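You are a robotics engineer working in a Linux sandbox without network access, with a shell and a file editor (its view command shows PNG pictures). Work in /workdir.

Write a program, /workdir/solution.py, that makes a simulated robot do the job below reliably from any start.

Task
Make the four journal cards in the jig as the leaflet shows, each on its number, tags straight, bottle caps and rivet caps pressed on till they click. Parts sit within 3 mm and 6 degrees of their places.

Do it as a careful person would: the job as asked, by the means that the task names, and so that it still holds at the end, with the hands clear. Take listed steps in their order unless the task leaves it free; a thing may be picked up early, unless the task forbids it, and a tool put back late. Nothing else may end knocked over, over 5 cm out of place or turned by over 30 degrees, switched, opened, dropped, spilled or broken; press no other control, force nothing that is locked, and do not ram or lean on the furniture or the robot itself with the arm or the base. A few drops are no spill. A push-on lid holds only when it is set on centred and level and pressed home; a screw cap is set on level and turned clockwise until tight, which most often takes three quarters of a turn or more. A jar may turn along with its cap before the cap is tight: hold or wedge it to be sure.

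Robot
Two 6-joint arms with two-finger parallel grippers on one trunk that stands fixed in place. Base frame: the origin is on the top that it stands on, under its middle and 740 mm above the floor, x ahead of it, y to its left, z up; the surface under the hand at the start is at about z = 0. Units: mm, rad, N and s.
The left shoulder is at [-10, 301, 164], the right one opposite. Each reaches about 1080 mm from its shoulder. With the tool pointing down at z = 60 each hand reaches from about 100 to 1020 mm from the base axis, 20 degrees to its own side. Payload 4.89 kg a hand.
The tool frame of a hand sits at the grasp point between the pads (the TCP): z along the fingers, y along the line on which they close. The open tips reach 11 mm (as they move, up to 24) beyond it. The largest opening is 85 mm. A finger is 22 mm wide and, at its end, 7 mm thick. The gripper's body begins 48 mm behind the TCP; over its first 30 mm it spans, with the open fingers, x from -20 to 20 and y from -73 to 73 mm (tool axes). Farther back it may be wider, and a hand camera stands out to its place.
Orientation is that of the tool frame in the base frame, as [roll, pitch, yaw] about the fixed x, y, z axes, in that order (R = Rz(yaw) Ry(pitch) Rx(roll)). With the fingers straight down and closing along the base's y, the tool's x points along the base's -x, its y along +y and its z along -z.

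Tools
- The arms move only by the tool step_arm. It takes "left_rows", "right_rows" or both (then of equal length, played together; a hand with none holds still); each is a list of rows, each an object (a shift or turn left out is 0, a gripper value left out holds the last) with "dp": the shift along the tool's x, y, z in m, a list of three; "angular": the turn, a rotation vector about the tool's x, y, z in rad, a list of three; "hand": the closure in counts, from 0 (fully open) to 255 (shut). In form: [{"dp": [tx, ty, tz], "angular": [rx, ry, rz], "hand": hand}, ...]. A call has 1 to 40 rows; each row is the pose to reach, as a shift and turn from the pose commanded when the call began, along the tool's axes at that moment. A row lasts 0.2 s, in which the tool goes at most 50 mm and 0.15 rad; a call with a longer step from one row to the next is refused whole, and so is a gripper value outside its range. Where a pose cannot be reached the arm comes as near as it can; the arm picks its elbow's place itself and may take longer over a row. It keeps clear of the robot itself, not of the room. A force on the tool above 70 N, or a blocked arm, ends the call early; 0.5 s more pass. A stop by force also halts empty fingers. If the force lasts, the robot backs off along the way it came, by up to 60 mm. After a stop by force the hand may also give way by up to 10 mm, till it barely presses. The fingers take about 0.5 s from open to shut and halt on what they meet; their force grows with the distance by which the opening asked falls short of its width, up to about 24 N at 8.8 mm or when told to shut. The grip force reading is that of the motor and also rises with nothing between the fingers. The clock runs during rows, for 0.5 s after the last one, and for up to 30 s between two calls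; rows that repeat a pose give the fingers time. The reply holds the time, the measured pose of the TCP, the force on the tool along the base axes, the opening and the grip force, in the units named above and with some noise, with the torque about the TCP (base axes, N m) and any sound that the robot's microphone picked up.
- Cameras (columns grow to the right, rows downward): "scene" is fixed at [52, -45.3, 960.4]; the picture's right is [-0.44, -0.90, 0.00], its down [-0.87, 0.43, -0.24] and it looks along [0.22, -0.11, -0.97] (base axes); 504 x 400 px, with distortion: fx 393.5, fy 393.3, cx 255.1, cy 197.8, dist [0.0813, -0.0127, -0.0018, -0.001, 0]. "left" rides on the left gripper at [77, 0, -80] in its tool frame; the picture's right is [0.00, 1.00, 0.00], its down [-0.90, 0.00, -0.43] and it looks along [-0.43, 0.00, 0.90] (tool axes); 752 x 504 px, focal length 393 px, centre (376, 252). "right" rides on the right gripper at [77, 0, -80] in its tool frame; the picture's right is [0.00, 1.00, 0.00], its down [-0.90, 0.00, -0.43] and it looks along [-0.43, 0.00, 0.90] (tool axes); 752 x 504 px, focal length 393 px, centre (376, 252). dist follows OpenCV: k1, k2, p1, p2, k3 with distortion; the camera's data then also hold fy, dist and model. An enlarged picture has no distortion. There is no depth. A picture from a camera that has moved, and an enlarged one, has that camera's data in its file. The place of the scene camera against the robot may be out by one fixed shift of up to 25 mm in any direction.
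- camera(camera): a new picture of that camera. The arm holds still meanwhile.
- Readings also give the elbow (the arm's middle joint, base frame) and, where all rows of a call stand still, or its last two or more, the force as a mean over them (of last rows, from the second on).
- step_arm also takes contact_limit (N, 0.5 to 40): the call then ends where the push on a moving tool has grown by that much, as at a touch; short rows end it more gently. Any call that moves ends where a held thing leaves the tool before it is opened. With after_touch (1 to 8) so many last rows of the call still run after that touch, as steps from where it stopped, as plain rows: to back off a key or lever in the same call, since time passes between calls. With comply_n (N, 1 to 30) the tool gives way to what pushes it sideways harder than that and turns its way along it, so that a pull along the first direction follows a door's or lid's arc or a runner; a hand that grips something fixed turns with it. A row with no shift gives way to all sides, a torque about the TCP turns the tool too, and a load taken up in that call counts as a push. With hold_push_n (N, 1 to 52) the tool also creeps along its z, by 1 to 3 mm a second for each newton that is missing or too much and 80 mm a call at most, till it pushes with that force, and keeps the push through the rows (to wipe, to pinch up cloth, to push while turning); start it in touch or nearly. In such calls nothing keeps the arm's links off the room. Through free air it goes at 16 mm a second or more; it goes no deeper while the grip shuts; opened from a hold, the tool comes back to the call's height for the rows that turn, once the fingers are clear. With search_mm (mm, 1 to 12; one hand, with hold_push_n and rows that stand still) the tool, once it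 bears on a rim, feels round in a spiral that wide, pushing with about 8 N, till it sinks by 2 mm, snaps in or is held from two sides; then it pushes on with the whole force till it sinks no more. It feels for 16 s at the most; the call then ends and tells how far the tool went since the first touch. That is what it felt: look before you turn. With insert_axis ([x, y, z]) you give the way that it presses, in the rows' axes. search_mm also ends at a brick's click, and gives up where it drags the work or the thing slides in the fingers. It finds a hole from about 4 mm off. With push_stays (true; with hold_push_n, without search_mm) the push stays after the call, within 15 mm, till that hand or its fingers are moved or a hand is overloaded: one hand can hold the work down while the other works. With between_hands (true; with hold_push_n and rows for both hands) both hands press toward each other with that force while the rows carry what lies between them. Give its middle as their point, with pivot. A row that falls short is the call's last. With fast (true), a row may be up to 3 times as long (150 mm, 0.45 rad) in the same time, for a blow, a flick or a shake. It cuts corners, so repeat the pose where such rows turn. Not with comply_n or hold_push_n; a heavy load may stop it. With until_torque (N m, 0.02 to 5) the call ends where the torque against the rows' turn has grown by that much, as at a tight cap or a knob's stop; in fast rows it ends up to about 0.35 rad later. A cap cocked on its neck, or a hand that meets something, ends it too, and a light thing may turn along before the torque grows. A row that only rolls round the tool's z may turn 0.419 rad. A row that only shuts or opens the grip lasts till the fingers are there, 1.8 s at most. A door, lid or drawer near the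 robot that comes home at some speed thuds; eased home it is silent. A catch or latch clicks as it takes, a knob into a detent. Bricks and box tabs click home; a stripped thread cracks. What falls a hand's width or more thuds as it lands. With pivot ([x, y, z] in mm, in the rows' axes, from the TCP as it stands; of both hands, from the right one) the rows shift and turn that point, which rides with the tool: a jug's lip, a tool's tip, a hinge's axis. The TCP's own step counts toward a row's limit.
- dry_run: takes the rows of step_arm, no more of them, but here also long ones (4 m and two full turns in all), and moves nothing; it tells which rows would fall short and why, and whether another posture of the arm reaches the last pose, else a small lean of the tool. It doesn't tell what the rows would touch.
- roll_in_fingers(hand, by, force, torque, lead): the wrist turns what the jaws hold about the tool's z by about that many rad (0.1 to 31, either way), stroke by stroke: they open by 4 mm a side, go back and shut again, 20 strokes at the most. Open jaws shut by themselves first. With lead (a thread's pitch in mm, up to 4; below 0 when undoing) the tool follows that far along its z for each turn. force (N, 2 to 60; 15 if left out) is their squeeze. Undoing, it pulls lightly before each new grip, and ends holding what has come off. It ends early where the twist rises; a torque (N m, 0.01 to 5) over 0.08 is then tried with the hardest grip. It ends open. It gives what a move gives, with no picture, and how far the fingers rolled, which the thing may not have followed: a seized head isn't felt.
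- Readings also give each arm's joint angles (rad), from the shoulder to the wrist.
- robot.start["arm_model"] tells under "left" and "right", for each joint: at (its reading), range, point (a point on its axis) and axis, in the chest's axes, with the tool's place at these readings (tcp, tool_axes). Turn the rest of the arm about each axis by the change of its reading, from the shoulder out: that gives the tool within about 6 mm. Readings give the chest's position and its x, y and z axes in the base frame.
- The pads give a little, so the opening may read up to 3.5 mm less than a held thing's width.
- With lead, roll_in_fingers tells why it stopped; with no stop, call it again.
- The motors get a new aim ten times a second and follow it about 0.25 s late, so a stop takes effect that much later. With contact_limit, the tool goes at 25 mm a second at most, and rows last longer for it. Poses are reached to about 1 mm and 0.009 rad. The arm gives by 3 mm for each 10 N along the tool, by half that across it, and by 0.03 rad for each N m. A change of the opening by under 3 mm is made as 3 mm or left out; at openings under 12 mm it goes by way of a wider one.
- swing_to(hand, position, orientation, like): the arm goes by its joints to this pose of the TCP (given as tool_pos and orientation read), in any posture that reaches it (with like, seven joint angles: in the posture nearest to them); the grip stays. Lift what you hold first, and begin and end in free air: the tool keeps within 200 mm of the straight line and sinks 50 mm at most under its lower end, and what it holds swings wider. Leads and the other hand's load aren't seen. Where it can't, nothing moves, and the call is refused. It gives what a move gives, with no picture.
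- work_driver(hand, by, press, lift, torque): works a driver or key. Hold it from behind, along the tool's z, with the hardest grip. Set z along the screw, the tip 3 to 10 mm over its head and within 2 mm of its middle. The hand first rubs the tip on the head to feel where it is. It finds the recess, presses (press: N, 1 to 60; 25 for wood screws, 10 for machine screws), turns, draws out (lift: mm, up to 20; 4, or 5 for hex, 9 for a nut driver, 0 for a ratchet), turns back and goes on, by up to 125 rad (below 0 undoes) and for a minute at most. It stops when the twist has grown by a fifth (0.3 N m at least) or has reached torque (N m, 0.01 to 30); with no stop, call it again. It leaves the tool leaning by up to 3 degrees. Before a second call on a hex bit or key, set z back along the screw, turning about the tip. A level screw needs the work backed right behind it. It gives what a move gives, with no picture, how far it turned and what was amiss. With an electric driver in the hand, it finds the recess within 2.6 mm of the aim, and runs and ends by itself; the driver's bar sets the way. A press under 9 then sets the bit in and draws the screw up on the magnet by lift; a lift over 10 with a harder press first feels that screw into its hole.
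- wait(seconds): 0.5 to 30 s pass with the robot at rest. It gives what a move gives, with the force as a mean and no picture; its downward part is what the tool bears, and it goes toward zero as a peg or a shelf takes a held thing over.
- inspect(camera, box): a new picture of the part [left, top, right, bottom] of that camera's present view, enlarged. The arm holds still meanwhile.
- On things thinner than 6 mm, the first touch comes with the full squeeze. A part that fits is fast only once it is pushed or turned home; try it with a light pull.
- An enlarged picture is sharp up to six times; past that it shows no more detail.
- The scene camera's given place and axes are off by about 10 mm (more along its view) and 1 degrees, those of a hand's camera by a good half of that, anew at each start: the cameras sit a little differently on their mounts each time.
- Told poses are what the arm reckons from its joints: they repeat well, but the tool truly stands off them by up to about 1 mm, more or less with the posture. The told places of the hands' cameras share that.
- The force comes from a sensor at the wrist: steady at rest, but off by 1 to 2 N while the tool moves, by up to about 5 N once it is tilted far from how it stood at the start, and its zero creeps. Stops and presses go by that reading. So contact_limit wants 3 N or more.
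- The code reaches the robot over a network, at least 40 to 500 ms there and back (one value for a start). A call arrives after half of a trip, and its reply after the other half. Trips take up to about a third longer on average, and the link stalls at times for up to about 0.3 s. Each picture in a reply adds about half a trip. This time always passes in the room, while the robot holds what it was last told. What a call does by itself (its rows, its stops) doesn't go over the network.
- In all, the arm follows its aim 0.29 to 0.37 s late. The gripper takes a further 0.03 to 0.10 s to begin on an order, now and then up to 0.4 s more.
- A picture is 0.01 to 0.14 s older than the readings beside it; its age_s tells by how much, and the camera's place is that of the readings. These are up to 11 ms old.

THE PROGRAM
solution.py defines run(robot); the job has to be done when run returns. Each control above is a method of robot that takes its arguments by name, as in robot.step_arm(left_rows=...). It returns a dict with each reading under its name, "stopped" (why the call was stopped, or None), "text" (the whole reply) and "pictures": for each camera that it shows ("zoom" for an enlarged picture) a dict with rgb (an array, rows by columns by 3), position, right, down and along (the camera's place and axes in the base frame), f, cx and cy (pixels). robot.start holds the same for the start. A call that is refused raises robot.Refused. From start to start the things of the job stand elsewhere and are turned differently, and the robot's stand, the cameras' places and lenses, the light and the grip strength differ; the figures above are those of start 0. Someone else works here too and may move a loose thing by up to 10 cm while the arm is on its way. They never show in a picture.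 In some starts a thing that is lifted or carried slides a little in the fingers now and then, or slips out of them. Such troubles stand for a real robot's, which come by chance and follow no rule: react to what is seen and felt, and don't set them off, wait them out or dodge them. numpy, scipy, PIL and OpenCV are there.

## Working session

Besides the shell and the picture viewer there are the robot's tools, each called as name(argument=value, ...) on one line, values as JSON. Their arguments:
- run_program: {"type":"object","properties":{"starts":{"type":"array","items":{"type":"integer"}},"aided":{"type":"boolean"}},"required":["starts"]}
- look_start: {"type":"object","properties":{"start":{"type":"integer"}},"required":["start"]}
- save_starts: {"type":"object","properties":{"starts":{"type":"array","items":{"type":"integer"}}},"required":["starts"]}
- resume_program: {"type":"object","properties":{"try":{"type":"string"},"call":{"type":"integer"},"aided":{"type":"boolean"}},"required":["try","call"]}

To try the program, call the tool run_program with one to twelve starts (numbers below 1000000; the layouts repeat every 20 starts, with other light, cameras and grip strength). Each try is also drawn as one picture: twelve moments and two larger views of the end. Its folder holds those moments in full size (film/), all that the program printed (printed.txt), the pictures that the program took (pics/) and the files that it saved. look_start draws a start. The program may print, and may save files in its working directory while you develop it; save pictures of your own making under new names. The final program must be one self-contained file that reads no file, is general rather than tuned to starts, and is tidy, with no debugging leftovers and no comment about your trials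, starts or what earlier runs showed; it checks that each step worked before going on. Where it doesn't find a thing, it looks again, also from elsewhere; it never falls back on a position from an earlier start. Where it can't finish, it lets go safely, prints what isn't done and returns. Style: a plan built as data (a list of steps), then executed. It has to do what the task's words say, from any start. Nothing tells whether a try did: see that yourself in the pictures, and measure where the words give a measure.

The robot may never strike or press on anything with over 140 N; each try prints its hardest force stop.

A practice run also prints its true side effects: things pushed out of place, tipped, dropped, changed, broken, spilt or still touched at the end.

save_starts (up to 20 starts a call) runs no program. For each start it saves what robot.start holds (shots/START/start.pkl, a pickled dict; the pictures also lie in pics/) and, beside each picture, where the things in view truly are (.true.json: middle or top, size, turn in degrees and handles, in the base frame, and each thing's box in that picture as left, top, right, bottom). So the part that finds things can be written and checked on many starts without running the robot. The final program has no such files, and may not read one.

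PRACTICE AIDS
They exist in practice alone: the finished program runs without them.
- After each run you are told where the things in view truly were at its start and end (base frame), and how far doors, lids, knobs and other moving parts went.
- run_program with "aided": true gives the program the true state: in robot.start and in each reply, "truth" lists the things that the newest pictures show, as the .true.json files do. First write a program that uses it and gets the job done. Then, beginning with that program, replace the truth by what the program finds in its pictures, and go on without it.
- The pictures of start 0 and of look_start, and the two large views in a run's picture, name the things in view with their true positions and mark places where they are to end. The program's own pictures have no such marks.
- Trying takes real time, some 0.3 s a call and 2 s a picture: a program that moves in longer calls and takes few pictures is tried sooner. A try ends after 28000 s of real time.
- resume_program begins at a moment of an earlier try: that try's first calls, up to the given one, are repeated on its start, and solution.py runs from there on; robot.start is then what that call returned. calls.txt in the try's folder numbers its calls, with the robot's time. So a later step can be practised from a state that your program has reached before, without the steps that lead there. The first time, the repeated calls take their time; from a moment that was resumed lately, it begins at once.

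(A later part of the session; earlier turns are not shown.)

```bash
cd /workdir && cat src/e_shot.py
```

```text
# ---------------------------------------------------------------- pictures

class Shot:
    """A picture of a hand camera, with what stood in front of that camera."""

    def __init__(self, picture, hand, blockers, load=()):
        self.rgb = np.asarray(picture['rgb'], np.float32)
        self.tone = cv2.GaussianBlur(np.sqrt(self.rgb + 4), (0, 0), 0.7)
        axes = np.array([picture[name] for name in ('right', 'down', 'along')], float).T
        self.told = Pose(np.array(picture['position'], float), Rotation.from_matrix(axes).as_matrix())
        self.focal = picture['f']
        self.middle = np.array([picture['cx'], picture['cy']]) - 0.5
        self.hand, self.blockers, self.load = hand, blockers, load
        self.noise = np.median(np.linalg.norm(self.tone[:, 2:] - self.tone[:, :-2], axis=2)) / 2

    @property
    def pose(self):
        return self.told @ self.hand.correction

    def project(self, points):
        local = self.pose.inverse() @ points
        return self.middle + self.focal * local[..., :2] / np.maximum(local[..., 2:], 1)

    def pixel_size(self, point):
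        return (self.pose.inverse() @ point)[..., 2] / self.focal

    def shows(self, points, blockers=()):
        """Which points lie in the picture with nothing known in front of them."""
        pixels = self.project(points)
        free = ((pixels > 2) & (pixels < np.array(self.rgb.shape[1::-1]) - 3)).all(axis=-1)
        for solid in [*self.blockers, *blockers]:
            into = solid.pose.inverse()
            eye = into @ self.pose.p
            rays = into @ points - eye + 1e-9
            half = np.array(solid.size) / 2
            low, high = (half * [-1, -1, 0] - eye) / rays, (half * [1, 1, 2] - eye) / rays
            enters, leaves = np.minimum(low, high).max(axis=-1), np.maximum(low, high).min(axis=-1)
            free &= (enters > leaves) | (enters > 1) | (leaves < 0)
        return free

    @staticmethod
    def read(image, pixels):
        pixels = pixels.astype(np.float32)
        flat = pixels.reshape(len(pixels), -1, 2)
        values = cv2.remap(image, flat[..., 0], flat[..., 1], cv2.INTER_LINEAR, borderMode=cv2.BORDER_REPLICATE)
        return values.reshape(*pixels.shape[:-1], 3)

    def colours(self, points):
        return self.read(self.rgb, self.project(points))

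    def patch(self, plane, half, cell):
        """The picture laid on a plane (rows along its x, columns along its y), and where that holds."""
        x, y = (np.arange(-round(h / cell), round(h / cell) + 1) * cell for h in half)
        points = plane @ np.stack(np.meshgrid(x, y, [0.0], indexing='ij'), axis=-1)[:, :, 0]
        blur = 0.4 * cell / max(self.pixel_size(plane.p), 1e-3)
        image = cv2.GaussianBlur(self.rgb, (0, 0), min(blur, 8)) if blur > 0.6 else self.rgb
        free = self.shows(points[::3, ::3]).astype(np.uint8)
        free = cv2.erode(cv2.resize(free, (len(y), len(x)), interpolation=cv2.INTER_NEAREST), np.ones((5, 5)))
        return self.read(image, self.project(points)), free > 0

    def grain(self, plane, half, cell):
        """Directions of the edges on a plane, as complex numbers with twice their angle."""
        image, free = self.patch(plane, half, cell)
        tone = cv2.GaussianBlur(np.sqrt(image + 4), (0, 0), 0.7)
        slope = np.gradient(tone, axis=0) + 1j * np.gradient(tone, axis=1)
        power = (np.abs(slope) ** 2).sum(axis=2)
        floor = 6 * np.median(power[free]) + 0.002 if free.any() else 1
        return ndimage.gaussian_filter((slope ** 2).sum(axis=2) / (power + floor) * free, 0.6), free

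    def outline(self, kind, pose):
        """The edges of a thing that face this camera, in the thing's frame."""
        eye = pose.inverse() @ self.pose.p
        if kind.period:
            rays = kind.rims[..., :3] - eye
            outward = np.cross(kind.rims[..., 3:], UP)
            outermost = np.argmax((rays * outward).sum(axis=2) / np.abs(rays[..., 2]), axis=0)
            rim = kind.rims[outermost, np.arange(len(outermost))]
            return np.vstack([kind.marks, rim[rim[:, 2] < kind.height]])
        cloud = kind.rims[..., :3].reshape(-1, 3)
        pixels = self.project(pose @ cloud)
        hull = cv2.convexHull(pixels.astype(np.float32), returnPoints=False)[:, 0]
        hull = np.append(hull, hull[0])
        way = np.cumsum([0, *np.linalg.norm(np.diff(pixels[hull], axis=0), axis=1)])
        stops = np.linspace(0, way[-1], 97)
        places = np.stack([np.interp(stops, way, axis) for axis in cloud[hull].T], axis=1)
        along = places[2::2] - places[:-2:2]
        rim = np.hstack([places[1::2], along / (np.linalg.norm(along, axis=1, keepdims=True) + 1e-9)])
        return np.vstack([rim, kind.marks if eye[2] > 0 else kind.under])

    def trace(self, thing, reach, blockers=()):
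        """Find a thing's edges near where its pose puts them.

        Gives the points, the way across the edge at each (square to the line of sight),
        how far along that way the edge shows, and how clearly.
        """
        edges = self.outline(thing.kind, thing.pose)
        blockers = blockers if thing is self.hand.load else [*blockers, *self.load]
        edges = edges[self.shows(thing.pose @ edges[:, :3], blockers)]
        if len(edges) < 3:
            return np.empty((0, 3)), np.empty((0, 3)), np.empty(0), np.empty(0)
        seen = self.pose.inverse() @ thing.pose
        places, along = seen @ edges[:, :3], edges[:, 3:] @ seen.R.T
        across = np.cross(along, places)
        across /= np.linalg.norm(across, axis=1, keepdims=True)
        pixel = places[:, 2].mean() / self.focal
        blur = max(0.7 * pixel, reach / 8, 0.06)
        steps = np.arange(-round(2 * reach / blur) - 5, round(2 * reach / blur) + 6) * blur / 2
        points = (places[:, None, None] + steps[:, None, None] * across[:, None, None]
                  + np.linspace(-0.4, 0.4, 5)[:, None] * along[:, None, None])
        profile = self.read(self.tone, self.middle + self.focal * points[..., :2] / points[..., 2:]).mean(axis=2)
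        rise = np.linalg.norm(ndimage.gaussian_filter1d(profile, 2, axis=1, order=1, mode='nearest'), axis=2)
        peaks = (rise >= np.roll(rise, 1, axis=1)) & (rise >= np.roll(rise, -1, axis=1))
        merit = np.sqrt(rise) * peaks * np.exp(-(steps / reach) ** 2)
        best, row = 1 + np.argmax(merit[:, 1:-1], axis=1), np.arange(len(edges))
        before, at, after = rise[row, best - 1], rise[row, best], rise[row, best + 1]
        shift = np.clip(0.5 * (before - after) / (before - 2 * at + after - 1e-9), -1, 1)
        contrast = 5 * at * peaks[row, best]
        clarity = contrast ** 2 / (contrast ** 2 + (0.15 + 2 * self.noise) ** 2)
        return thing.pose @ edges[:, :3], across @ self.pose.R.T, steps[best] + shift * blur / 2, clarity


def seek(shot, kind, centre, reach, cell, yaws=None, count=1):
    """The likeliest poses, with their scores, of a thing standing near centre and at its height."""
    if yaws is None:
        yaws = np.linspace(0, kind.period, 1 + int(kind.period * kind.radius / cell / 2.5), endpoint=False)
    plane = Pose(centre + kind.height * UP)
    edges = kind.marks
    if not len(edges):
        eye = shot.pose.p - centre
        rays = shot.outline(kind, Pose(centre))[:, :3] - eye
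        places = eye + rays * (kind.height - eye[2]) / rays[:, 2:]
        edges = np.hstack([places, np.roll(places, -1, axis=0) - np.roll(places, 1, axis=0)])
    size = int(np.linalg.norm(edges[:, :2], axis=1).max() / cell) + 2
    grain, _ = shot.grain(plane, np.broadcast_to(reach, 2) + size * cell, cell)
    grain = np.dstack([grain.real, grain.imag]).astype(np.float32)
    scores = []
    for yaw in yaws:
        cells = np.round(edges[:, :3] @ turn(yaw).T / cell).astype(int) + size
        doubled = 2 * (np.arctan2(edges[:, 4], edges[:, 3]) + yaw) + np.pi
        template = np.zeros((2 * size + 1, 2 * size + 1, 2), np.float32)
        np.add.at(template, (cells[:, 0], cells[:, 1]), np.stack([np.cos(doubled), np.sin(doubled)], axis=1))
        scores.append(cv2.matchTemplate(grain, template, cv2.TM_CCORR) / len(edges))
    score = np.max(scores, axis=0)
    peaks = np.argwhere(score == ndimage.maximum_filter(score, int(min(kind.size[:2]) / cell / 2) * 2 + 1))
    peaks = sorted(map(tuple, peaks), key=lambda peak: -score[peak])[:count]
    return [(Pose(centre + at_height((peak - (np.array(score.shape) - 1) / 2) * cell, 0),
                  turn(yaws[np.argmax([s[peak] for s in scores])])), score[peak]) for peak in peaks]


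LEVEL = (5, 5, 0, 0, 0, 0.2)
UPRIGHT = (5, 5, 8, 0, 0, 0.2)
LOOSE = (5, 5, 8, 0.15, 0.15, 0.2)


def nudge(twist):
    return Pose(twist[:3], rot(twist[3:]))


def fit(thing, shots, slack, reach=2.0, blockers=()):
    """Move a thing till its edges lie on those in the shots; gives the share of them that was found.

    slack is how far the thing may be out, along and about the base axes.
    """
    stiffness, moved = (np.array(slack) + 1e-6) ** -2, np.zeros(6)
    finest = max(0.4, *(shot.pixel_size(thing.top) for shot in shots))
    for span in [*np.geomspace(max(reach, 2 * finest), finest, 5), finest]:
        rows, gaps, weights, shares = [], [], [], []
        for shot in shots:
            points, across, gap, clarity = shot.trace(thing, span, blockers)
            rows.append(np.hstack([across, np.cross(points - thing.middle, across)]))
            gaps.append(gap)
            weights.append(clarity * 20 / (20 + len(gap)))
            shares.append(np.sum(clarity * (np.abs(gap) < 0.7 * span)) / max(len(gap), 24))
        rows, gaps, weights = np.vstack(rows), np.concatenate(gaps), np.concatenate(weights)
        step = np.zeros(6)
        for width in span * np.array([1, 0.6, 0.45, 0.4]):
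            trust = weights / (1 + ((gaps - rows @ step) / width) ** 2) ** 2 / (0.3 * span) ** 2
            step = np.linalg.solve(rows.T * trust @ rows + np.diag(stiffness),
                                   rows.T @ (trust * gaps) - moved * stiffness)
        moved += step
        thing.pose = Pose(thing.middle + step[:3], rot(step[3:])) @ thing.pose.shifted(-thing.middle)
    return min(shares)


def read_digit(shot, plane, half):
    """The digit printed round a plane's origin, and how well it matches."""
    x, y = np.meshgrid((np.arange(32) - 15.5) / 16 * half[0], (23.5 - np.arange(48)) / 24 * half[1])
    matches = []
    for dx, dy in itertools.product((-0.7, 0, 0.7), repeat=2):
        light = shot.colours(plane @ np.dstack([x + dx, y + dy, 0 * x])).max(axis=2)
        ink = -np.minimum(light, np.percentile(light, 60)).reshape(12, 4, 8, 4).mean(axis=(1, 3)).ravel()
        ink = (ink - ink.mean()) / (ink.std() + 1)
        for digit, drawing in DIGITS.items():
            model = np.array(['.+#'.index(c) for c in drawing.replace(' ', '')])
            matches.append((np.mean(ink * (model - model.mean())) / model.std(), digit))
    return max(matches)[::-1]


def read_number(shot, thing, place, half):
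    """Label a thing by its digit and turn its frame so that the digit is upright; gives the match."""
    readings = [(read_digit(shot, pose @ Pose.flat(*place, thing.kind.height), half), pose)
                for pose in (thing.pose, thing.pose @ spun(np.pi))]
    (thing.label, match), thing.pose = max(
        readings, key=lambda reading: reading[0][1] + 0.1 * np.cos(reading[1].yaw + np.pi / 2))
    return match


def find_jig(shot):
    """The rough pose of the blue plate in a wide picture, or None."""
    plane, half, cell = Pose.flat(400, 0, PLATE.height), np.array([400, 900]), 3
    image, free = shot.patch(plane, half, cell)
    blue = ndimage.binary_closing(free & (image[..., 2] > 1.3 * image[..., 0] + 10))
    labels, count = ndimage.label(blue)
    for label in 1 + np.argsort(-np.bincount(labels.ravel())[1:])[:3]:
        middle, size, angle = cv2.minAreaRect(np.argwhere(labels == label).astype(np.float32))
        if np.allclose(sorted(size, reverse=True), np.divide(PLATE.size[:2], cell), rtol=0.13):
            yaw = angle * DEG + (size[0] < size[1]) * np.pi / 2
            place = (np.array(middle) - (np.array(blue.shape) - 1) / 2) * cell
            return plane @ Pose.flat(*place, 0, wrap(yaw + np.pi / 2, np.pi) - np.pi / 2)
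    return None


def find_border(shot, guess, reach, length, ends):
    """Where the wood of the table meets something paler, near a guess whose x points at that thing.

    With ends, wood is to show again past both ends of the border. Gives its pose and contrast.
    """
    cell, band = 2, 5
    template = np.ones((2 * band, round(length / cell) + 6 * band * ends), np.float32)
    template[band:, 3 * band * ends:template.shape[1] - 3 * band * ends] = -1
    half = np.add(reach, np.multiply(template.shape, cell / 2))
    best = (0, guess)
    for turns in (np.arange(-12, 13, 2), np.arange(-1.5, 2, 0.5)):
        for plane in [Pose(guess.p, best[1].R @ turn(angle * DEG)) for angle in turns]:
            image, free = shot.patch(plane, half, cell)
            wood = (image[..., 0] - image[..., 2]) / (image[..., 0] + image[..., 2] + 10)
            wood = (np.clip(wood - (np.percentile(wood[free], 85) - 0.2), -0.15, 0.15) * free if free.any() else 0 * wood)
            score = cv2.matchTemplate(wood.astype(np.float32), template, cv2.TM_CCORR) / template.size / 0.15
            peak = np.unravel_index(score.argmax(), score.shape)
            if score[peak] > best[0]:
                best = (score[peak], plane @ Pose.flat(*(peak - (np.array(score.shape) - 1) / 2) * cell, 0))
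    return best[::-1]


def align_camera(hand, shots, jig):
    """Find how a camera sits on its mount, and where the pockets are, from shots taken all round them.

    Gives the root mean square of what is left over.
    """
    sightings = []
    for shot in shots:
        yaws = jig.pose.yaw + np.arange(-5, 6) * DEG
        seen = Thing(POCKETS, seek(shot, POCKETS, jig.pose.p, 24, 1.5, yaws)[0][0])
        if fit(seen, [shot], LOOSE, 3) > 0.4:
            points = POCKETS.marks[::4, :3]
            points = points[shot.shows(seen.pose @ points)]
            sightings.append((shot.told, points, shot.pose.inverse() @ (seen.pose @ points)))
    if len(sightings) < 4:
        return np.inf

    def unpack(x):
        return nudge(x[:6]), jig.pose @ Pose.flat(x[6], x[7], 0, x[8])

    def misses(x):
        correction, pose = unpack(x)
        result = [0.2 * x[:6] / [10, 10, 10, 0.01, 0.01, 0.01]]
        for told, points, local in sightings:
            model = (told @ correction).inverse() @ (pose @ points)
            result.append((model[:, :2] * local[:, 2:] / model[:, 2:] - local[:, :2]).ravel())
        return np.concatenate(result)

    solution = optimize.least_squares(misses, np.zeros(9), x_scale='jac', loss='soft_l1', f_scale=0.3)
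    hand.correction, jig.pose = unpack(solution.x)
    return np.sqrt(np.mean(solution.fun ** 2))


def tint(shot, thing, radius, x=0.0, z=None):
    """The colours, white balanced, on a circle on top of a thing."""
    points = ring(radius, thing.kind.height if z is None else z, x, 24)[:, :3]
    return shot.colours(thing.pose @ points) / shot.hand.white + 0.01


def recognise(shot, thing):
    """Whether a thing has the looks of its kind; cards and daisies get their label."""
    if thing.kind is CARD:
        return read_number(shot, thing, *CARD_DIGIT) > 0.6
    if thing.kind is DAISY:
        colour = np.median(tint(shot, thing, 9), axis=0)
        thing.label = min(DAISY_COLOURS, key=lambda name: np.linalg.norm(colour / colour[0] - DAISY_COLOURS[name]))
        thing.pose = thing.pose @ spun(wrap(thing.pose.yaw, DAISY.period) - thing.pose.yaw - np.pi / 2)
        return True
    if thing.kind is CAP:
        disc, skirt = (np.median(tint(shot, thing, radius), axis=0) for radius in (4, 9.5))
        return disc[2] < 0.5 * disc[0] and skirt[2] > 1.2 * skirt[0]
    if thing.kind is TAG:
        eyelet, body = (np.median(tint(shot, thing, radius, TAG_HOLE), axis=0) for radius in (4, 6.2))
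        return eyelet[1] < 0.66 * eyelet[0] and 0.7 < body[1] / body[0] < 1.05
    upright = Thing(RIVET, Pose(thing.middle))
    brass = np.vstack([tint(shot, upright, radius, z=2) for radius in (0.8, 2, 3.2, 4.4)])
    red, green, blue = np.median(brass, axis=0)
    return green - blue > 0.37 * red and brass[:, 1].max() > 1.45 * np.percentile(brass[:, 1], 15)


def spot(shot, kind, centre, reach):
    """The parts of a kind that a shot shows near centre and at about its height, the clearest first."""
    found, cell = [], 1.5 if kind is CARD else 1.0
    for pose, score in seek(shot, kind, centre, reach, cell, count=8):
        if score > 0.28:
            thing = Thing(kind, seek(shot, kind, pose.p, 4, 0.7 * cell, [pose.yaw])[0][0])
            if fit(thing, [shot], LEVEL, 2) > 0.45 and recognise(shot, thing):
                found.append(thing)
    return found
```

```bash
cd /workdir && cat src/f_hand.py src/g_hold.py
```

```text
# ---------------------------------------------------------------- a hand

MARGINS = {'arm': 8, 'wrist': 8, 'body': 3, 'fingers': 0}


def vantage(axes, point, distance, ahead, aside=0.0):
    """The tool pose whose camera sees a point from that far, at those angles to the tool's z."""
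    ray = np.array([-np.tan(ahead), np.tan(aside), 1])
    return Pose(point - axes @ (distance * ray / np.linalg.norm(ray) + CAMERA_MOUNT.p), axes)


def line(start, end, step):
    distance, angle = start.apart(end)
    count = 1 + int(max(distance / step, angle / 0.1))
    return [start.toward(end, k / count) for k in range(1, count + 1)]


class Hand:
    """One arm with its gripper and camera."""

    def __init__(self, robot, side):
        self.robot, self.side = robot, side
        self.arm = Linkage(robot.start['arm_model'][side], robot.start['chest position'])
        self.lens = robot.start['pictures'][side]
        self.home = Pose(self.arm.base + [140, -np.sign(self.arm.base[1]) * WRIST_SIDE, 396], pointing(0))
        self.correction, self.aligned = Pose(np.zeros(3)), False
        self.white = np.ones(3)
        self.load, self.hold = None, None
        self.heard = ''
        self.take_readings(robot.start)
        self.aim, self.trail = self.pose, []

    def take_readings(self, reply):
        self.pose = Pose(np.array(reply[f'{self.side}_tool_pos'], float),
                         Rotation.from_euler('xyz', reply[f'{self.side}_orientation']).as_matrix())
        self.angles = np.delete(np.array(reply[f'{self.side}_joint angles'], float), 2)
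        self.force = np.array(reply[f'{self.side}_force'], float)
        self.gap = reply[f'{self.side}_finger_gap']
        self.heard += str(reply.get('heard', ''))

    # ---- moving

    def play(self, poses, gap=None, **limits):
        """Run through poses, one row each; tells why the robot stopped early, if it did."""
        for first in range(0, len(poses), 40):
            path = [self.aim] + poses[first:first + 40]
            steps = [self.aim.inverse() @ pose for pose in path[1:]]
            rows = [{'dp': (step.p / 1000).tolist(), 'angular': rotvec(step.R).tolist()} for step in steps]
            if gap is not None:
                rows[0]['hand'] = int(np.clip(round(255 * (1 - gap / OPEN)), 0, 255))
            try:
                reply = self.robot.step_arm(**{f'{self.side}_rows': rows}, **limits)
            except self.robot.Refused as refusal:
                raise Trouble(f'a move was refused: {refusal}') from refusal
            self.take_readings(reply)
            self.aim = path[-1]
            if reply['stopped']:
                passed = [pose for one, two in zip(path, path[1:]) for pose in [one] + line(one, two, 0.3)]
                self.aim = min(passed, key=lambda pose: np.dot(pose.apart(self.pose), [1, 100]))
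                return reply['stopped']
        return None

    def follow(self, poses, gap=None):
        """Run through poses in free air and make sure that the hand got there."""
        stop = self.play(poses + poses[-1:], gap)
        distance, angle = self.pose.apart(poses[-1])
        self.check_grip()
        if stop or distance > 1.6 or angle > 0.012:
            self.aim = self.pose
            if stop or distance > 15 or angle > 0.06:
                raise Trouble(f'the {self.side} arm did not get to its pose ({stop or "out of reach"})')
            self.play(line(self.aim, poses[-1], 20) + poses[-1:])

    def settle(self, target, tolerance=0.45):
        """Go straight to a pose and correct the aim till the hand is there."""
        self.follow(line(self.aim, target, 15))
        for _ in range(4):
            error = target.p - self.pose.p
            if np.hypot(error[0], error[1]) <= tolerance:
                return
            self.aim = self.aim.shifted(-0.7 * error)
            self.play([target, target])

    def feel(self, stops, limit, step=1.5):
        """Creep through poses; tells whether something was touched on the way."""
        poses = [pose for one, two in zip([self.aim] + stops, stops) for pose in line(one, two, step)]
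        stop = self.play(poses, contact_limit=limit)
        self.check_grip()
        if not stop and self.pose.apart(stops[-1])[0] > limit / 2 + 1:
            self.aim = self.pose
            raise Trouble(f'the {self.side} arm does not reach down there')
        return bool(stop)

    def rise(self):
        """Draw the fingers straight back till they clear all the parts."""
        if self.aim.p[2] < HOVER - 3:
            start = self.aim.shifted(9 * UP)
            self.follow(line(self.aim, start, 5) + line(start, hovering(start), 14))

    def grip(self, gap):
        self.play([self.aim] * 3, gap)

    @property
    def carried(self):
        """The pose of the part in the fingers."""
        return self.pose @ self.hold.tool.inverse()

    def check_grip(self):
        if self.load and self.gap < HANDLING[self.load.kind].width - 3:
            raise Dropped(f'the {self.load} is not in the fingers')

    # ---- planning

    def clearance(self, poses, gap, obstacles):
        """The least room, in each pose, round the fingers and round the rest of the arm."""
        result = np.full((2, len(poses)), -np.inf)
        angles = np.array([self.arm.joints(pose) for pose in poses])
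        within = self.arm.slack(angles) > 0.05
        if not within.any():
            return result
        balls = self.arm.balls(angles[within], gap)
        room = {}
        for name, margin in MARGINS.items():
            centres, radii = balls[name]
            distance = obstacles.distance(centres.reshape(-1, 3)).reshape(len(centres), -1)
            room[name] = (distance - radii).min(axis=1) - margin
        for one, two in itertools.product(('body', 'fingers'), ('column', 'arm')):
            between = np.linalg.norm(balls[one][0][:, :, None] - balls[two][0][:, None], axis=3)
            room[one, two] = (between - balls[one][1][:, None] - balls[two][1]).min(axis=(1, 2)) - 30
        result[:, within] = room.pop('fingers'), np.min(list(room.values()), axis=0)
        return result

    def effort(self, pose):
        """How far the joints have to turn to a pose."""
        return np.abs(self.arm.joints(pose) - self.angles).max()

    def bulk(self, pose, margin=0.0):
        """Centres and radii of balls over the whole arm with the tool in a pose."""
        balls = self.arm.balls(self.arm.joints(pose), self.gap).values()
        return np.vstack([centres[0] for centres, _ in balls]), np.concatenate([radii for _, radii in balls]) + margin

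    def leg(self, start, end, level):
        """Poses from one to another as the joints would go or, if level, swinging evenly round the base."""
        ends = np.array([self.arm.joints(start), self.arm.joints(end)])
        one, two = start.p - self.arm.base, end.p - self.arm.base
        sweep = wrap(np.arctan2(two[1], two[0]) - np.arctan2(one[1], one[0]))
        two = turn(-sweep) @ two
        count = 1 + int(np.abs(ends[1] - ends[0]).max() / 0.12)
        while True:
            shares = np.arange(1, count + 1) / count
            poses = self.arm.poses(ends[0] + shares[:, None] * (ends[1] - ends[0]))
            if level:
                poses = [Pose(self.arm.base + turn(t * sweep) @ (one + t * (two - one)), pose.R)
                         for t, pose in zip(shares, poses)]
            steps = np.max([a.apart(b) for a, b in zip([start] + poses, poses)], axis=0)
            excess = np.max(steps / [28 if self.load else 42, 0.13])
            if excess <= 1:
                return poses
            count = 1 + int(count * excess)

    def route(self, goal, gap, obstacles):
        """Poses that lead to a goal clear of everything, by way of other stops if need be; or None."""
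        stops = [self.aim, goal, self.home]
        for pose in stops[:2]:
            inward = at_height(self.arm.base - pose.p, 0)
            ways = -pose.R[:, 2], UP, inward / np.linalg.norm(inward), [1, 0, 0], [0, -np.sign(pose.p[1]), 0]
            stops += [pose.shifted(np.multiply(way, length)) for way in ways for length in (70, 180)]
            stops += [Pose(np.array([350, 0.8 * pose.p[1] + y, z]), pointing(other.yaw + np.pi))
                      for other in stops[:2] for y in (0, 0.3 * self.arm.base[1]) for z in (130, 320)]
        stops += self.trail
        room = self.clearance(stops, gap, obstacles).min(axis=0)
        needed = min(8, *(room[:2] - 1))
        if not np.isfinite(needed) or room[1] < -7:
            return None
        stops = [stop for stop, free in zip(stops, room >= needed) if free]
        angles = np.array([self.arm.joints(stop) for stop in stops])
        lengths, legs = 1 + cdist(angles, angles), {}
        while True:
            before = dijkstra(lengths, indices=1, return_predecessors=True)[1]
            poses, at = [], 0
            if before[at] < 0:
                return None
            while at != 1:
                hop = at, before[at]
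                if hop not in legs:
                    tries = (self.leg(stops[hop[0]], stops[hop[1]], level) for level in (True, False))
                    legs[hop] = next((leg for leg in tries if self.clearance(leg, gap, obstacles).min() >= needed), None)
                if not legs[hop]:
                    lengths[hop] = lengths[hop[::-1]] = np.inf
                    break
                poses, at = poses + poses[-1:] + legs[hop], hop[1]
            else:
                return poses

    # ---- looking

    def hidden(self, pose, points, solids):
        """The share of the points that the arm or these solids hide from the camera."""
        shares = np.linspace(0.03, 0.6, 12)[:, None, None]
        rays = (points + shares * (pose @ CAMERA_MOUNT.p - points)).reshape(-1, 3)
        return (Obstacles(solids, self.bulk(pose)).distance(rays).reshape(len(shares), -1) < 0).any(axis=0).mean()

    def blockers(self, pose):
        """The parts of the gripper that are in front of the camera."""
        tip, half = tip_reach(self.gap), self.gap / 2
        boxes = [block((-21, -76, tip - 110), (21, 76, tip - 62))]
        for side in (-1, 1):
            for inner, outer, width, back, front in ((0, 14, 13, 40, -2), (-1, 24, 15, 52, 30), (-1, 45, 19, 64, 46)):
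                low, high = sorted((side * (half + inner), side * (half + outer)))
                boxes.append(block((-width, low, tip - back), (width, high, tip - front)))
        return [Solid(pose @ box.pose, box.size) for box in boxes]

    def shoot(self, points=None):
        """A picture enlarged to take in these points, or the whole view."""
        size = np.array(self.lens['rgb'].shape[1::-1], float)
        middle, half = size / 2, size / 2
        if points is not None:
            local = (self.pose @ CAMERA_MOUNT @ self.correction).inverse() @ points
            pixels = self.lens['f'] * local[:, :2] / np.maximum(local[:, 2:], 1) + [self.lens['cx'], self.lens['cy']]
            low, high = np.clip(pixels.min(axis=0), 0, size), np.clip(pixels.max(axis=0), 0, size)
            half = size / 2 * np.clip(((high - low) / size).max(), 1 / 6, 1)
            middle = np.clip((low + high) / 2, half, size - half)
        box = [int(round(v)) for v in (*(middle - half), *(middle + half))]
        picture = self.robot.inspect(camera=self.side, box=box)['pictures']['zoom']
        load = [Solid(self.carried @ Pose(-2 * UP), np.add(self.load.kind.size, 4))] if self.load else []
        return Shot(picture, self, self.blockers(self.pose), load)


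# ---------------------------------------------------------------- ways to hold a part

@dataclass
class Handling:
    """How a kind of part is held and fitted; heights count from its foot."""
    width: float            # between the pads
    play: float             # by how much more they open to come down over it
    squeeze: float          # by how much less they are told to open when they hold it
    headings: tuple         # of the hand against the part, in degrees
    pitch: int              # the step, in degrees, by which the part may be spun
    span: float             # half the length along which the pads have to bear
    bearing: tuple          # the heights at which they can bear
    depths: tuple           # to which the fingertips may go, the best first
    lying: float            # the foot's height where the part is laid out
    stand: tuple            # the size of what it lies on there
    lead: float             # how far above its seat it first meets the posts or guides
    engaged: float          # how far above its seat it is safe to let go
    loose: float = 0.0      # how far above its seat it rests till it is pressed on
    middle: float = 0.0     # where along its x it is held

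    @property
    def spins(self):
        return [spun(angle * DEG) for angle in range(0, 360, self.pitch)]


HANDLING = {
    CARD: Handling(56, 12, 4.5, (0, 180), 360, 5, (2.5,), (-3.5, -6, 0), 17, (72, 42), 5, 3.5),
    DAISY: Handling(36.9, 10, 4.5, (15,), 30, 4.9, (2.5,), (-2.6, -4, -6, 0), 17, (16, 16), 8, 5.5),
    CAP: Handling(29, 10, 4.5, (0,), 15, 0, (2.2,), (-1.8, -4, 0), 15, (16, 16), 5, 3.8, 1.3),
    TAG: Handling(18, 10, 4.5, (0, 180), 360, 3, (2.5,), (-2.6, -4, -6, 0), 17, (26, 8), 8, 5.5, middle=-6),
    RIVET: Handling(13, 8, 8, (0,), 10, 0, (0, 2, 4, 6.5), (0,), 4, (), 5, 3.8, 1.9)}
LEANS = np.array([0, 6, 12, 18, 24, 30, 37, 45, 53, 60]) * DEG
RIGHTING_TILT = 22 * DEG
HOVER = 82.0


@dataclass(eq=False)
class Hold:
    tool: Pose              # in the part's frame
    before: float           # the part's tilt where it is picked up
    after: float            # and where it is set down
    grounded: bool          # whether the fingertips go down to the surface that it lies on
    cost: float
    spin: float = 0.0       # of the tool round the part's axis, from the plane in which the part tips


def hovering(tool):
    """The pose, straight back from this one, in which the fingers clear all the parts."""
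    return tool.shifted(tool.R[:, 2] * min(0, tool.p[2] - HOVER) / -tool.R[2, 2])


def tips_below(tool, width, level):
    """How far the fingertips reach below a level."""
    return level - (tool @ [[side * PAD_WIDTH / 2, 0, tip_reach(width)] for side in (-1, 1)])[:, 2].min()


def purchase(way, tool):
    """How far from their edges the pads bear on a part."""
    points = tool.inverse() @ [[(x, 0, z) for x in (-way.span, way.span)] for z in way.bearing]
    inside = np.minimum(tip_reach(way.width) - points[..., 2], (PAD_WIDTH / 2 - np.abs(points[..., 0])) / 1.5)
    return inside.min(axis=1).max()


def shifts_of(kind, before, after, lean, depth):
    """The holds that differ only in where along the pads' ends the part sits."""
    way, holds = HANDLING[kind], []
    for shift in np.arange(-14.0, 15):
        axes = pointing(0, -lean if before else lean)
        tool = Pose([shift, 0, 0] - tip_reach(way.width) * axes[:, 2], axes)
        tool = kind.stance(before).inverse() @ tool.shifted(tips_below(tool, way.width, depth) * UP)
        grip, down = purchase(way, tool), kind.stance(after) @ tool
        drop = max(0, tips_below(down, way.width, 0)) if after != before else 0
        steepest = max(lean, np.pi - down.tilt)
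        if grip > 0.4 and drop < 5 and steepest < LEANS[-1] + 0.01:
            cost = steepest / DEG / 6 + 0.8 * max(0, 3.5 - grip) ** 2 - 0.05 * grip + 0.02 * abs(shift) + 0.3 * drop ** 2
            holds.append(Hold(tool, before, after, depth == 0, cost + 10 * after))
    return holds


def holds_of(kind):
    """The ways to hold a part, the best first; those that tip it toward upright come before those that do not."""
    way, holds = HANDLING[kind], []
    for before, lean, (rank, depth) in itertools.product(kind.tilts, LEANS, enumerate(way.depths)):
        for after in {before, {0: 0, np.pi / 2: RIGHTING_TILT, np.pi: np.pi / 2}[before]}:
            shifts = shifts_of(kind, before, after, lean, depth)
            if shifts:
                best = min(range(len(shifts)), key=lambda k: shifts[k].cost)
                for hold, heading, mirror in itertools.product(
                        shifts[best::-3] if kind is RIVET and not before else [shifts[best]], way.headings, (0, np.pi)):
                    holds.append(replace(hold, tool=Pose.flat(way.middle, 0, 0, heading * DEG) @ hold.tool @ spun(mirror),
                                         cost=hold.cost + (8 if rank and hold.grounded else 1.5 * rank)))
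    return sorted(holds, key=lambda hold: hold.cost)


HOLDS = {kind: holds_of(kind) for kind in HANDLING}
```

```bash
cd /workdir && cat src/h_cell.py
```

```text
# ---------------------------------------------------------------- the workplace

TABLE = block((-400, -2000, -200), (1500, 2000, 0))
MAST = [block((-50, -32, 0), (48, 32, 135)), Solid(Pose(np.array([-6.0, 0, 0]), rot([0, -0.1, 0])), (72, 72, 1000), True),
        block((-130, -100, 900), (105, 40, 1100))]
WORK = block((-400, -2000, -200), (1500, 2000, 46))
CLUTTER_HEIGHT = 125.0
TILE = np.array([105.0, 130.0])
SIDE_STEPS = [(-62, 0, -25), (-35, 60, -25), (-35, -60, -25), (0, 70, -20), (0, -70, -20), (40, 0, -30), (0, 0, -110)]
CALIBRATION_VIEWS = [(120, 300, 20), (60, 220, -20), (0, 300, 20), (0, 300, -20),      # heading, distance, aside
                     (-60, 220, 20), (-120, 300, -20), (-180, 220, 0)]


def corners(centre, half):
    return centre + np.array(list(itertools.product(*((-h, h) for h in np.broadcast_to(half, 2)), (0, 15))))


def frame(thing, pose=None):
    """Points that take in a thing with some room round it."""
    return (pose or thing.pose) @ corners(0, np.array(thing.kind.size[:2]) / 2 + 12)


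class Cell:
    """The two hands and what is known of the things round them."""

    def __init__(self, robot):
        self.hands = [Hand(robot, 'right'), Hand(robot, 'left')]
        self.active = self.hands[0]
        self.tall = [*MAST, block((150, -2000, 0), (1500, 2000, CLUTTER_HEIGHT))]
        self.low = [TABLE]
        self.pockets = {}
        self.loose = []
        self.placed = {}
        self.stands = []
        self.tiles = []
        self.viewpoints = []
        self.phantoms = []

    # ---- getting about

    def solids(self, without=None):
        things = [*self.pockets.values(), *self.loose, *self.placed.values()]
        return self.low + [solid for thing in things if thing is not without for solid in solids_of(thing)]

    def near(self, point, reach, without=None):
        return [solid for solid in self.solids(without)
                if np.hypot(*(solid.pose.p - point)[:2]) < reach + np.hypot(*solid.size[:2]) / 2]

    def cover(self, thing):
        """The solids that may hide a thing's edges."""
        return [solid for solid in self.near(thing.pose.p, thing.kind.radius + 15, thing)
                if solid.pose.p[2] + solid.size[2] > thing.pose.p[2] + 2.5]

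    def obstacles(self, hand, solids=(WORK,), parked=True, margin=15):
        """What a hand has to avoid: the tall things, the other arm and these solids."""
        other, = (one for one in self.hands if one is not hand)
        return Obstacles([*self.tall, *solids], other.bulk(other.home if parked else other.pose, margin))

    def fly(self, hand, goal, gap=None):
        hand.rise()
        route = hand.route(goal, hand.gap if gap is None else gap, self.obstacles(hand, parked=False))
        if route is None:
            raise Trouble(f'the {hand.side} arm has no free way')
        hand.trail = [hand.aim] + route[2::4]
        hand.follow(route, gap)

    def park(self, hand):
        if hand.aim.apart(hand.home)[0] > 5:
            self.fly(hand, hand.home)

    def travel(self, hand, goal, gap=None):
        if hand is not self.active:
            self.park(self.active)
            self.active = hand
        self.fly(hand, goal, gap)

    def vantages(self, hand, point, distance, wanted_aside=0):
        """Free poses from which a hand's camera faces a point, each with its cost and heading."""
        options = [(abs(lean + 8) / 20 + abs(aside - wanted_aside) / 15, heading,
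                    vantage(pointing(heading * DEG, lean * DEG), point, distance, 17 * DEG, aside * DEG))
                   for heading in range(0, 360, 30) for lean in (0, -15, 15, 30) for aside in (0, -20, 20)]
        room = hand.clearance([pose for *_, pose in options], OPEN, self.obstacles(hand, margin=50)).min(axis=0)
        return [(cost + max(0, 50 - free) / 25, *rest) for (cost, *rest), free in zip(options, room) if free > 12]

    def look(self, point, half, distance):
        """A shot of the surroundings of a point, from a place that has not been used for it yet."""
        used = [eye for target, eye in self.viewpoints if np.linalg.norm(target - point) < 30]
        samples = np.vstack([corners(point, half * share)[::2] for share in (0.2, 0.6)])
        options = []
        for hand in self.hands:
            for cost, heading, pose in self.vantages(hand, point, distance) if hand.aligned else ():
                repeats = sum(np.linalg.norm(pose @ CAMERA_MOUNT.p - eye) < distance / 4 for eye in used)
                cost += 6 * hand.hidden(pose, samples, self.tall) + 2 * repeats + 0.5 * (heading % 180 != 0)
                options.append((cost + 0.2 * hand.effort(pose) + (hand is not self.active), hand, pose))
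        if not options:
            raise Trouble('there is no free view')
        _, hand, pose = min(options, key=lambda option: option[0])
        self.viewpoints.append((point, pose @ CAMERA_MOUNT.p))
        self.travel(hand, pose, OPEN)
        shot = hand.shoot(corners(point, half))
        shot.blockers += self.tall
        return shot

    # ---- the first survey

    def survey(self):
        for hand in self.hands:
            hand.follow([hand.aim])
            self.park(hand)
        overview, jig = self.overview()
        self.find_walls(overview, jig)
        for hand in self.hands:
            self.align(hand, jig, overview)
        if not self.pockets:
            raise Trouble('the pockets of the jig cannot be made out')
        self.find_back_wall()
        self.scan()
        self.find_boards(overview)

    def overview(self):
        for hand, heading in itertools.product(self.hands, (0, 25, -25)):
            self.travel(hand, Pose(hand.home.p + [70, 0, 0], pointing(heading * DEG)), OPEN)
            shot = hand.shoot()
            pose = find_jig(shot)
            if pose is not None:
                return shot, Thing(POCKETS, pose)
        raise Trouble('the jig is nowhere to be seen')

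    def find_walls(self, shot, jig):
        """Set out the side wall, the leaning leaflet with the wall behind it, and the clutter on the left."""
        x, y, _ = jig.pose.p
        wall, _ = find_border(shot, Pose.flat(400, y - 420, 0, -np.pi / 2), (220, 0), 500, False)
        side = Solid(wall @ Pose.flat(200, 0, 0), (400, 3000, 1500))
        shot.blockers.append(side)
        edge, _ = find_border(shot, Pose.flat(x + 200, y, 0), (100, 150), LEAFLET_WIDTH, True)
        shot.blockers.pop()
        slope = Pose(np.zeros(3), rot([0, -LEAFLET_SLOPE, 0]))
        leaflet = Solid(edge @ slope @ Pose.flat(LEAFLET_LENGTH / 2, 0, -10), (LEAFLET_LENGTH, LEAFLET_WIDTH + 4, 10))
        back = edge.p[0] + LEAFLET_LENGTH * np.cos(LEAFLET_SLOPE)
        self.tall = [*MAST, side, leaflet, block((back, -2000, 0), (1500, 2000, 1500)),
                     block((150, y + 400, 0), (back, 2000, CLUTTER_HEIGHT)),
                     block((edge.p[0] - 40, y + 410, 0), (back, 2000, 280))]
        xs = np.arange(x - 165, back - TILE[0] / 2, 2 * TILE[0])
        ys = np.linspace(wall.p[1] + TILE[1] - 10, y + 400 - TILE[1], 1 + int((y + 400 - wall.p[1]) / TILE[1] / 2))
        self.tiles = [np.array([min(u, edge.p[0] - 50) if abs(v - edge.p[1]) < 200 else u, v, 0])
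                      for k, v in enumerate(ys) for u in xs[::(-1) ** k]]

    def find_back_wall(self):
        """Move the wall behind the leaflet back to where the table ends, if that shows beside the leaflet."""
        side, _, back = self.tall[len(MAST):][:3]
        guess = Pose.flat(back.pose.p[0] - back.size[0] / 2 + 20, side.pose.p[1] + side.size[0] / 2 + 38, 0)
        self.tiles.append(guess.p - [110, -40, 0])
        with suppress(Trouble):
            shot = self.look(guess.p - [45, 0, 0], 90, 430)
            shot.blockers.remove(back)
            end, contrast = find_border(shot, guess, (50, 0), 56, False)
            if contrast > 0.5:
                back.pose = back.pose.shifted([end.p[0] - guess.p[0] + 16, 0, 0])

    def align(self, hand, jig, overview):
        """Calibrate a hand's camera on the empty jig; the first hand also reads the pockets' numbers."""
        shots, seen = [], Thing(POCKETS, jig.pose)
        for first in (0, 30):
            for heading, distance, aside in CALIBRATION_VIEWS:
                options = [(cost + abs(wrap(other - heading - first, 360)) / 20, pose)
                           for cost, other, pose in self.vantages(hand, jig.top, distance, aside)]
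                with suppress(Trouble, ValueError):
                    self.travel(hand, min(options, key=lambda option: option[0])[1], OPEN)
                    shots.append(hand.shoot(corners(jig.top, (70, 95))))
            hand.aligned = min(align_camera(hand, shots, seen) for _ in range(3)) < 0.35
            if hand.aligned:
                break
        if not hand.aligned:
            return
        pockets = [Thing(POCKET, seen.pose @ Pose.flat(*place, 0)) for place in POCKET_PLACES]
        hand.white = np.median([tint(shot, pocket, 16)[::6] for shot in shots for pocket in pockets], axis=(0, 1))
        if not self.pockets:
            jig.pose = seen.pose
            for pocket in pockets:
                read_number(max(shots, key=lambda shot: read_number(shot, pocket, *POCKET_DIGIT)), pocket, *POCKET_DIGIT)
                self.pockets[pocket.label] = pocket
            self.low += solids_of(Thing(PLATE, jig.pose.shifted(-PLATE.height * UP)))
        if hand is overview.hand:
            self.find_walls(overview, jig)

    def scan(self):
        """Look over the whole table for the parts as they are laid out."""
        shots = []
        for tile in self.tiles:
            with suppress(Trouble):
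                shots.append((tile, self.look(tile, TILE + 50, 430)))
        for (kind, way), (tile, shot) in itertools.product(HANDLING.items(), shots):
            for part in spot(shot, kind, at_height(tile, way.lying), TILE + 5):
                part.rough = not way.stand
                if self.note(part, shot) and way.stand:
                    self.stands.append((kind, part.pose))
                    self.low.append(Solid(Pose(at_height(part.pose.p, 0), part.pose.R), (*way.stand, way.lying), kind.round))

    def find_boards(self, shot):
        for board, kinds in ((REST, (CARD, TAG)), (BOARD, (DAISY, CAP))):
            parts = [part for part in self.loose if part.kind in kinds]
            if parts:
                centre = at_height(np.mean([part.pose.p for part in parts], axis=0), 0)
                thing = Thing(board, seek(shot, board, centre, 50, 2.5, np.arange(-104, -75) * DEG)[0][0])
                fit(thing, [shot], LEVEL, 4)
                self.low += solids_of(thing)
                for part in parts:
                    part.pose = part.pose if part.kind.period else Pose(part.pose.p, thing.pose.R)

    # ---- keeping track of the parts

    def note(self, part, shot):
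        """Add a part to the loose ones unless it is known already, or only seems to lie behind another."""
        for other in [*self.loose, *self.placed.values()]:
            apart = np.hypot(*(other.pose.p - part.pose.p)[:2])
            if other.kind is part.kind and apart < 0.8 * part.kind.size[1]:
                return False
            if other.kind in (CAP, DAISY) and part.kind is RIVET and not shot.shows(part.middle[None], solids_of(other))[0]:
                return False
        self.loose = [other for other in self.loose if part.label is None or str(other) != str(part)] + [part]
        return True

    def search(self, kind, label, origin):
        """Look for a missing part: first round the place where it was last, then all over the table."""
        origin = at_height(origin, 0)
        tiles = sorted(self.tiles, key=lambda tile: np.linalg.norm(tile - origin))
        views = [(origin, 50, 230), (origin, 115, 380)] + [(tile, TILE + 5, 430) for tile in tiles]
        for thorough, (point, reach, distance) in itertools.product((False, True), views):
            try:
                shot = self.look(point, reach + kind.radius, distance)
            except Trouble:
                continue
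            for part in (part for z in (2, 12, 22) for part in spot(shot, kind, at_height(point, z), reach)):
                doubtful = any(np.hypot(*(part.pose.p - place)[:2]) < 8 for place in self.phantoms)
                if part.label == label and (thorough or not doubtful) and self.note(part, shot):
                    part.rough = True
                    return part
        raise Missing(f'a {kind.name} cannot be found')

    def examine(self, part):
        """Look at a part from two sides to see how it lies; tells whether it is there."""
        self.viewpoints = []
        return self.locate(part, [self.look(part.middle, part.kind.radius + 22, 240) for _ in range(2)])

    def view_twice(self, hand, thing, tool, gap=None):
        """Shots of a thing: from off to one side of a tool pose, if there is room, and then hovering over it."""
        hover = hovering(tool)
        sides = [hovering(hover @ Pose(np.array(offset, float))) for offset in SIDE_STEPS]
        room = hand.clearance(sides, gap or hand.gap, self.obstacles(hand)).min(axis=0)
        shots = []
        for pose in [sides[np.argmax(np.minimum(room, 8))]] * int(room.max() > 0) + [hover]:
            self.travel(hand, pose, gap)
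            shots.append(hand.shoot(np.vstack([frame(thing), frame(hand.load, hand.carried)])
                                    if hand.load and pose is hover else frame(thing)))
        return shots

    def pin_down(self, thing, shots):
        """Fit a level thing from several starts, since its edges may run close to others; gives the share found."""
        start, trials = thing.pose, []
        for offset in ((0, 0), (1.2, 1.2), (1.2, -1.2), (-1.2, 1.2), (-1.2, -1.2)):
            thing.pose = start @ Pose.flat(*offset, 0)
            trials.append((fit(thing, shots, LEVEL, 1 if any(offset) else 3, self.cover(thing)), thing.pose))
        share, thing.pose = max(trials, key=lambda trial: trial[0])
        return share

    def locate(self, part, shots):
        """Fit a part to shots, at whatever height and tilt it lies; tells whether it is there."""
        start, kind, best = part.pose, part.kind, (0, part.pose)
        middle, cover = part.middle, self.cover(part)
        stances = [spun(yaw) @ kind.stance(tilt) for tilt in kind.tilts
                   for yaw in np.arange(0, 360, 45 if 0 < tilt < np.pi else 360) * DEG]
        for z in (middle[2] - kind.height / 2, 0, 9, 17, 24, 4.5, 13, 30):
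            level = seek(shots[0], kind, at_height(middle, z), 14, 1.2 if kind is CARD else 0.6,
                         None if kind.period else [0.0])[0][0]
            for stance, slack in itertools.product(stances, (UPRIGHT, LOOSE) if len(stances) == 1 else (UPRIGHT,)):
                part.pose = level @ stance
                share = fit(part, shots, slack if len(shots) > 1 else LEVEL, 2.5, cover) - 0.08 * (slack is LOOSE)
                if share > best[0] and recognise(shots[0], part):
                    best = share, part.pose
            if best[0] > 0.65:
                break
        share, part.pose = best
        if not kind.period and abs(np.cos(part.pose.tilt)) > 0.5:
            twist = start.R.T @ part.pose.R
            part.pose = part.pose @ spun(np.arctan2(twist[0, 1] - twist[1, 0], twist[0, 0] + twist[1, 1]))
        self.rest(part, shots)
        part.rough = False
        return share > 0.45

    def rest(self, part, shots):
        """If a part lies about level on a known surface, set it exactly so and fit it again."""
        stance = part.kind.stance(min(part.kind.tilts, key=lambda tilt: abs(tilt - part.pose.tilt)))
        level = part.pose @ stance.inverse()
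        top = min((solid.pose.p[2] + solid.size[2] for solid in self.near(level.p, 2, part)),
                  key=lambda top: abs(top - level.p[2]))
        if abs(top - level.p[2]) < 2.2 and level.tilt < 4 * DEG:
            part.pose = Pose.flat(*level.p[:2], top, level.yaw) @ stance
            fit(part, shots, LEVEL, 1.5, self.cover(part))
```

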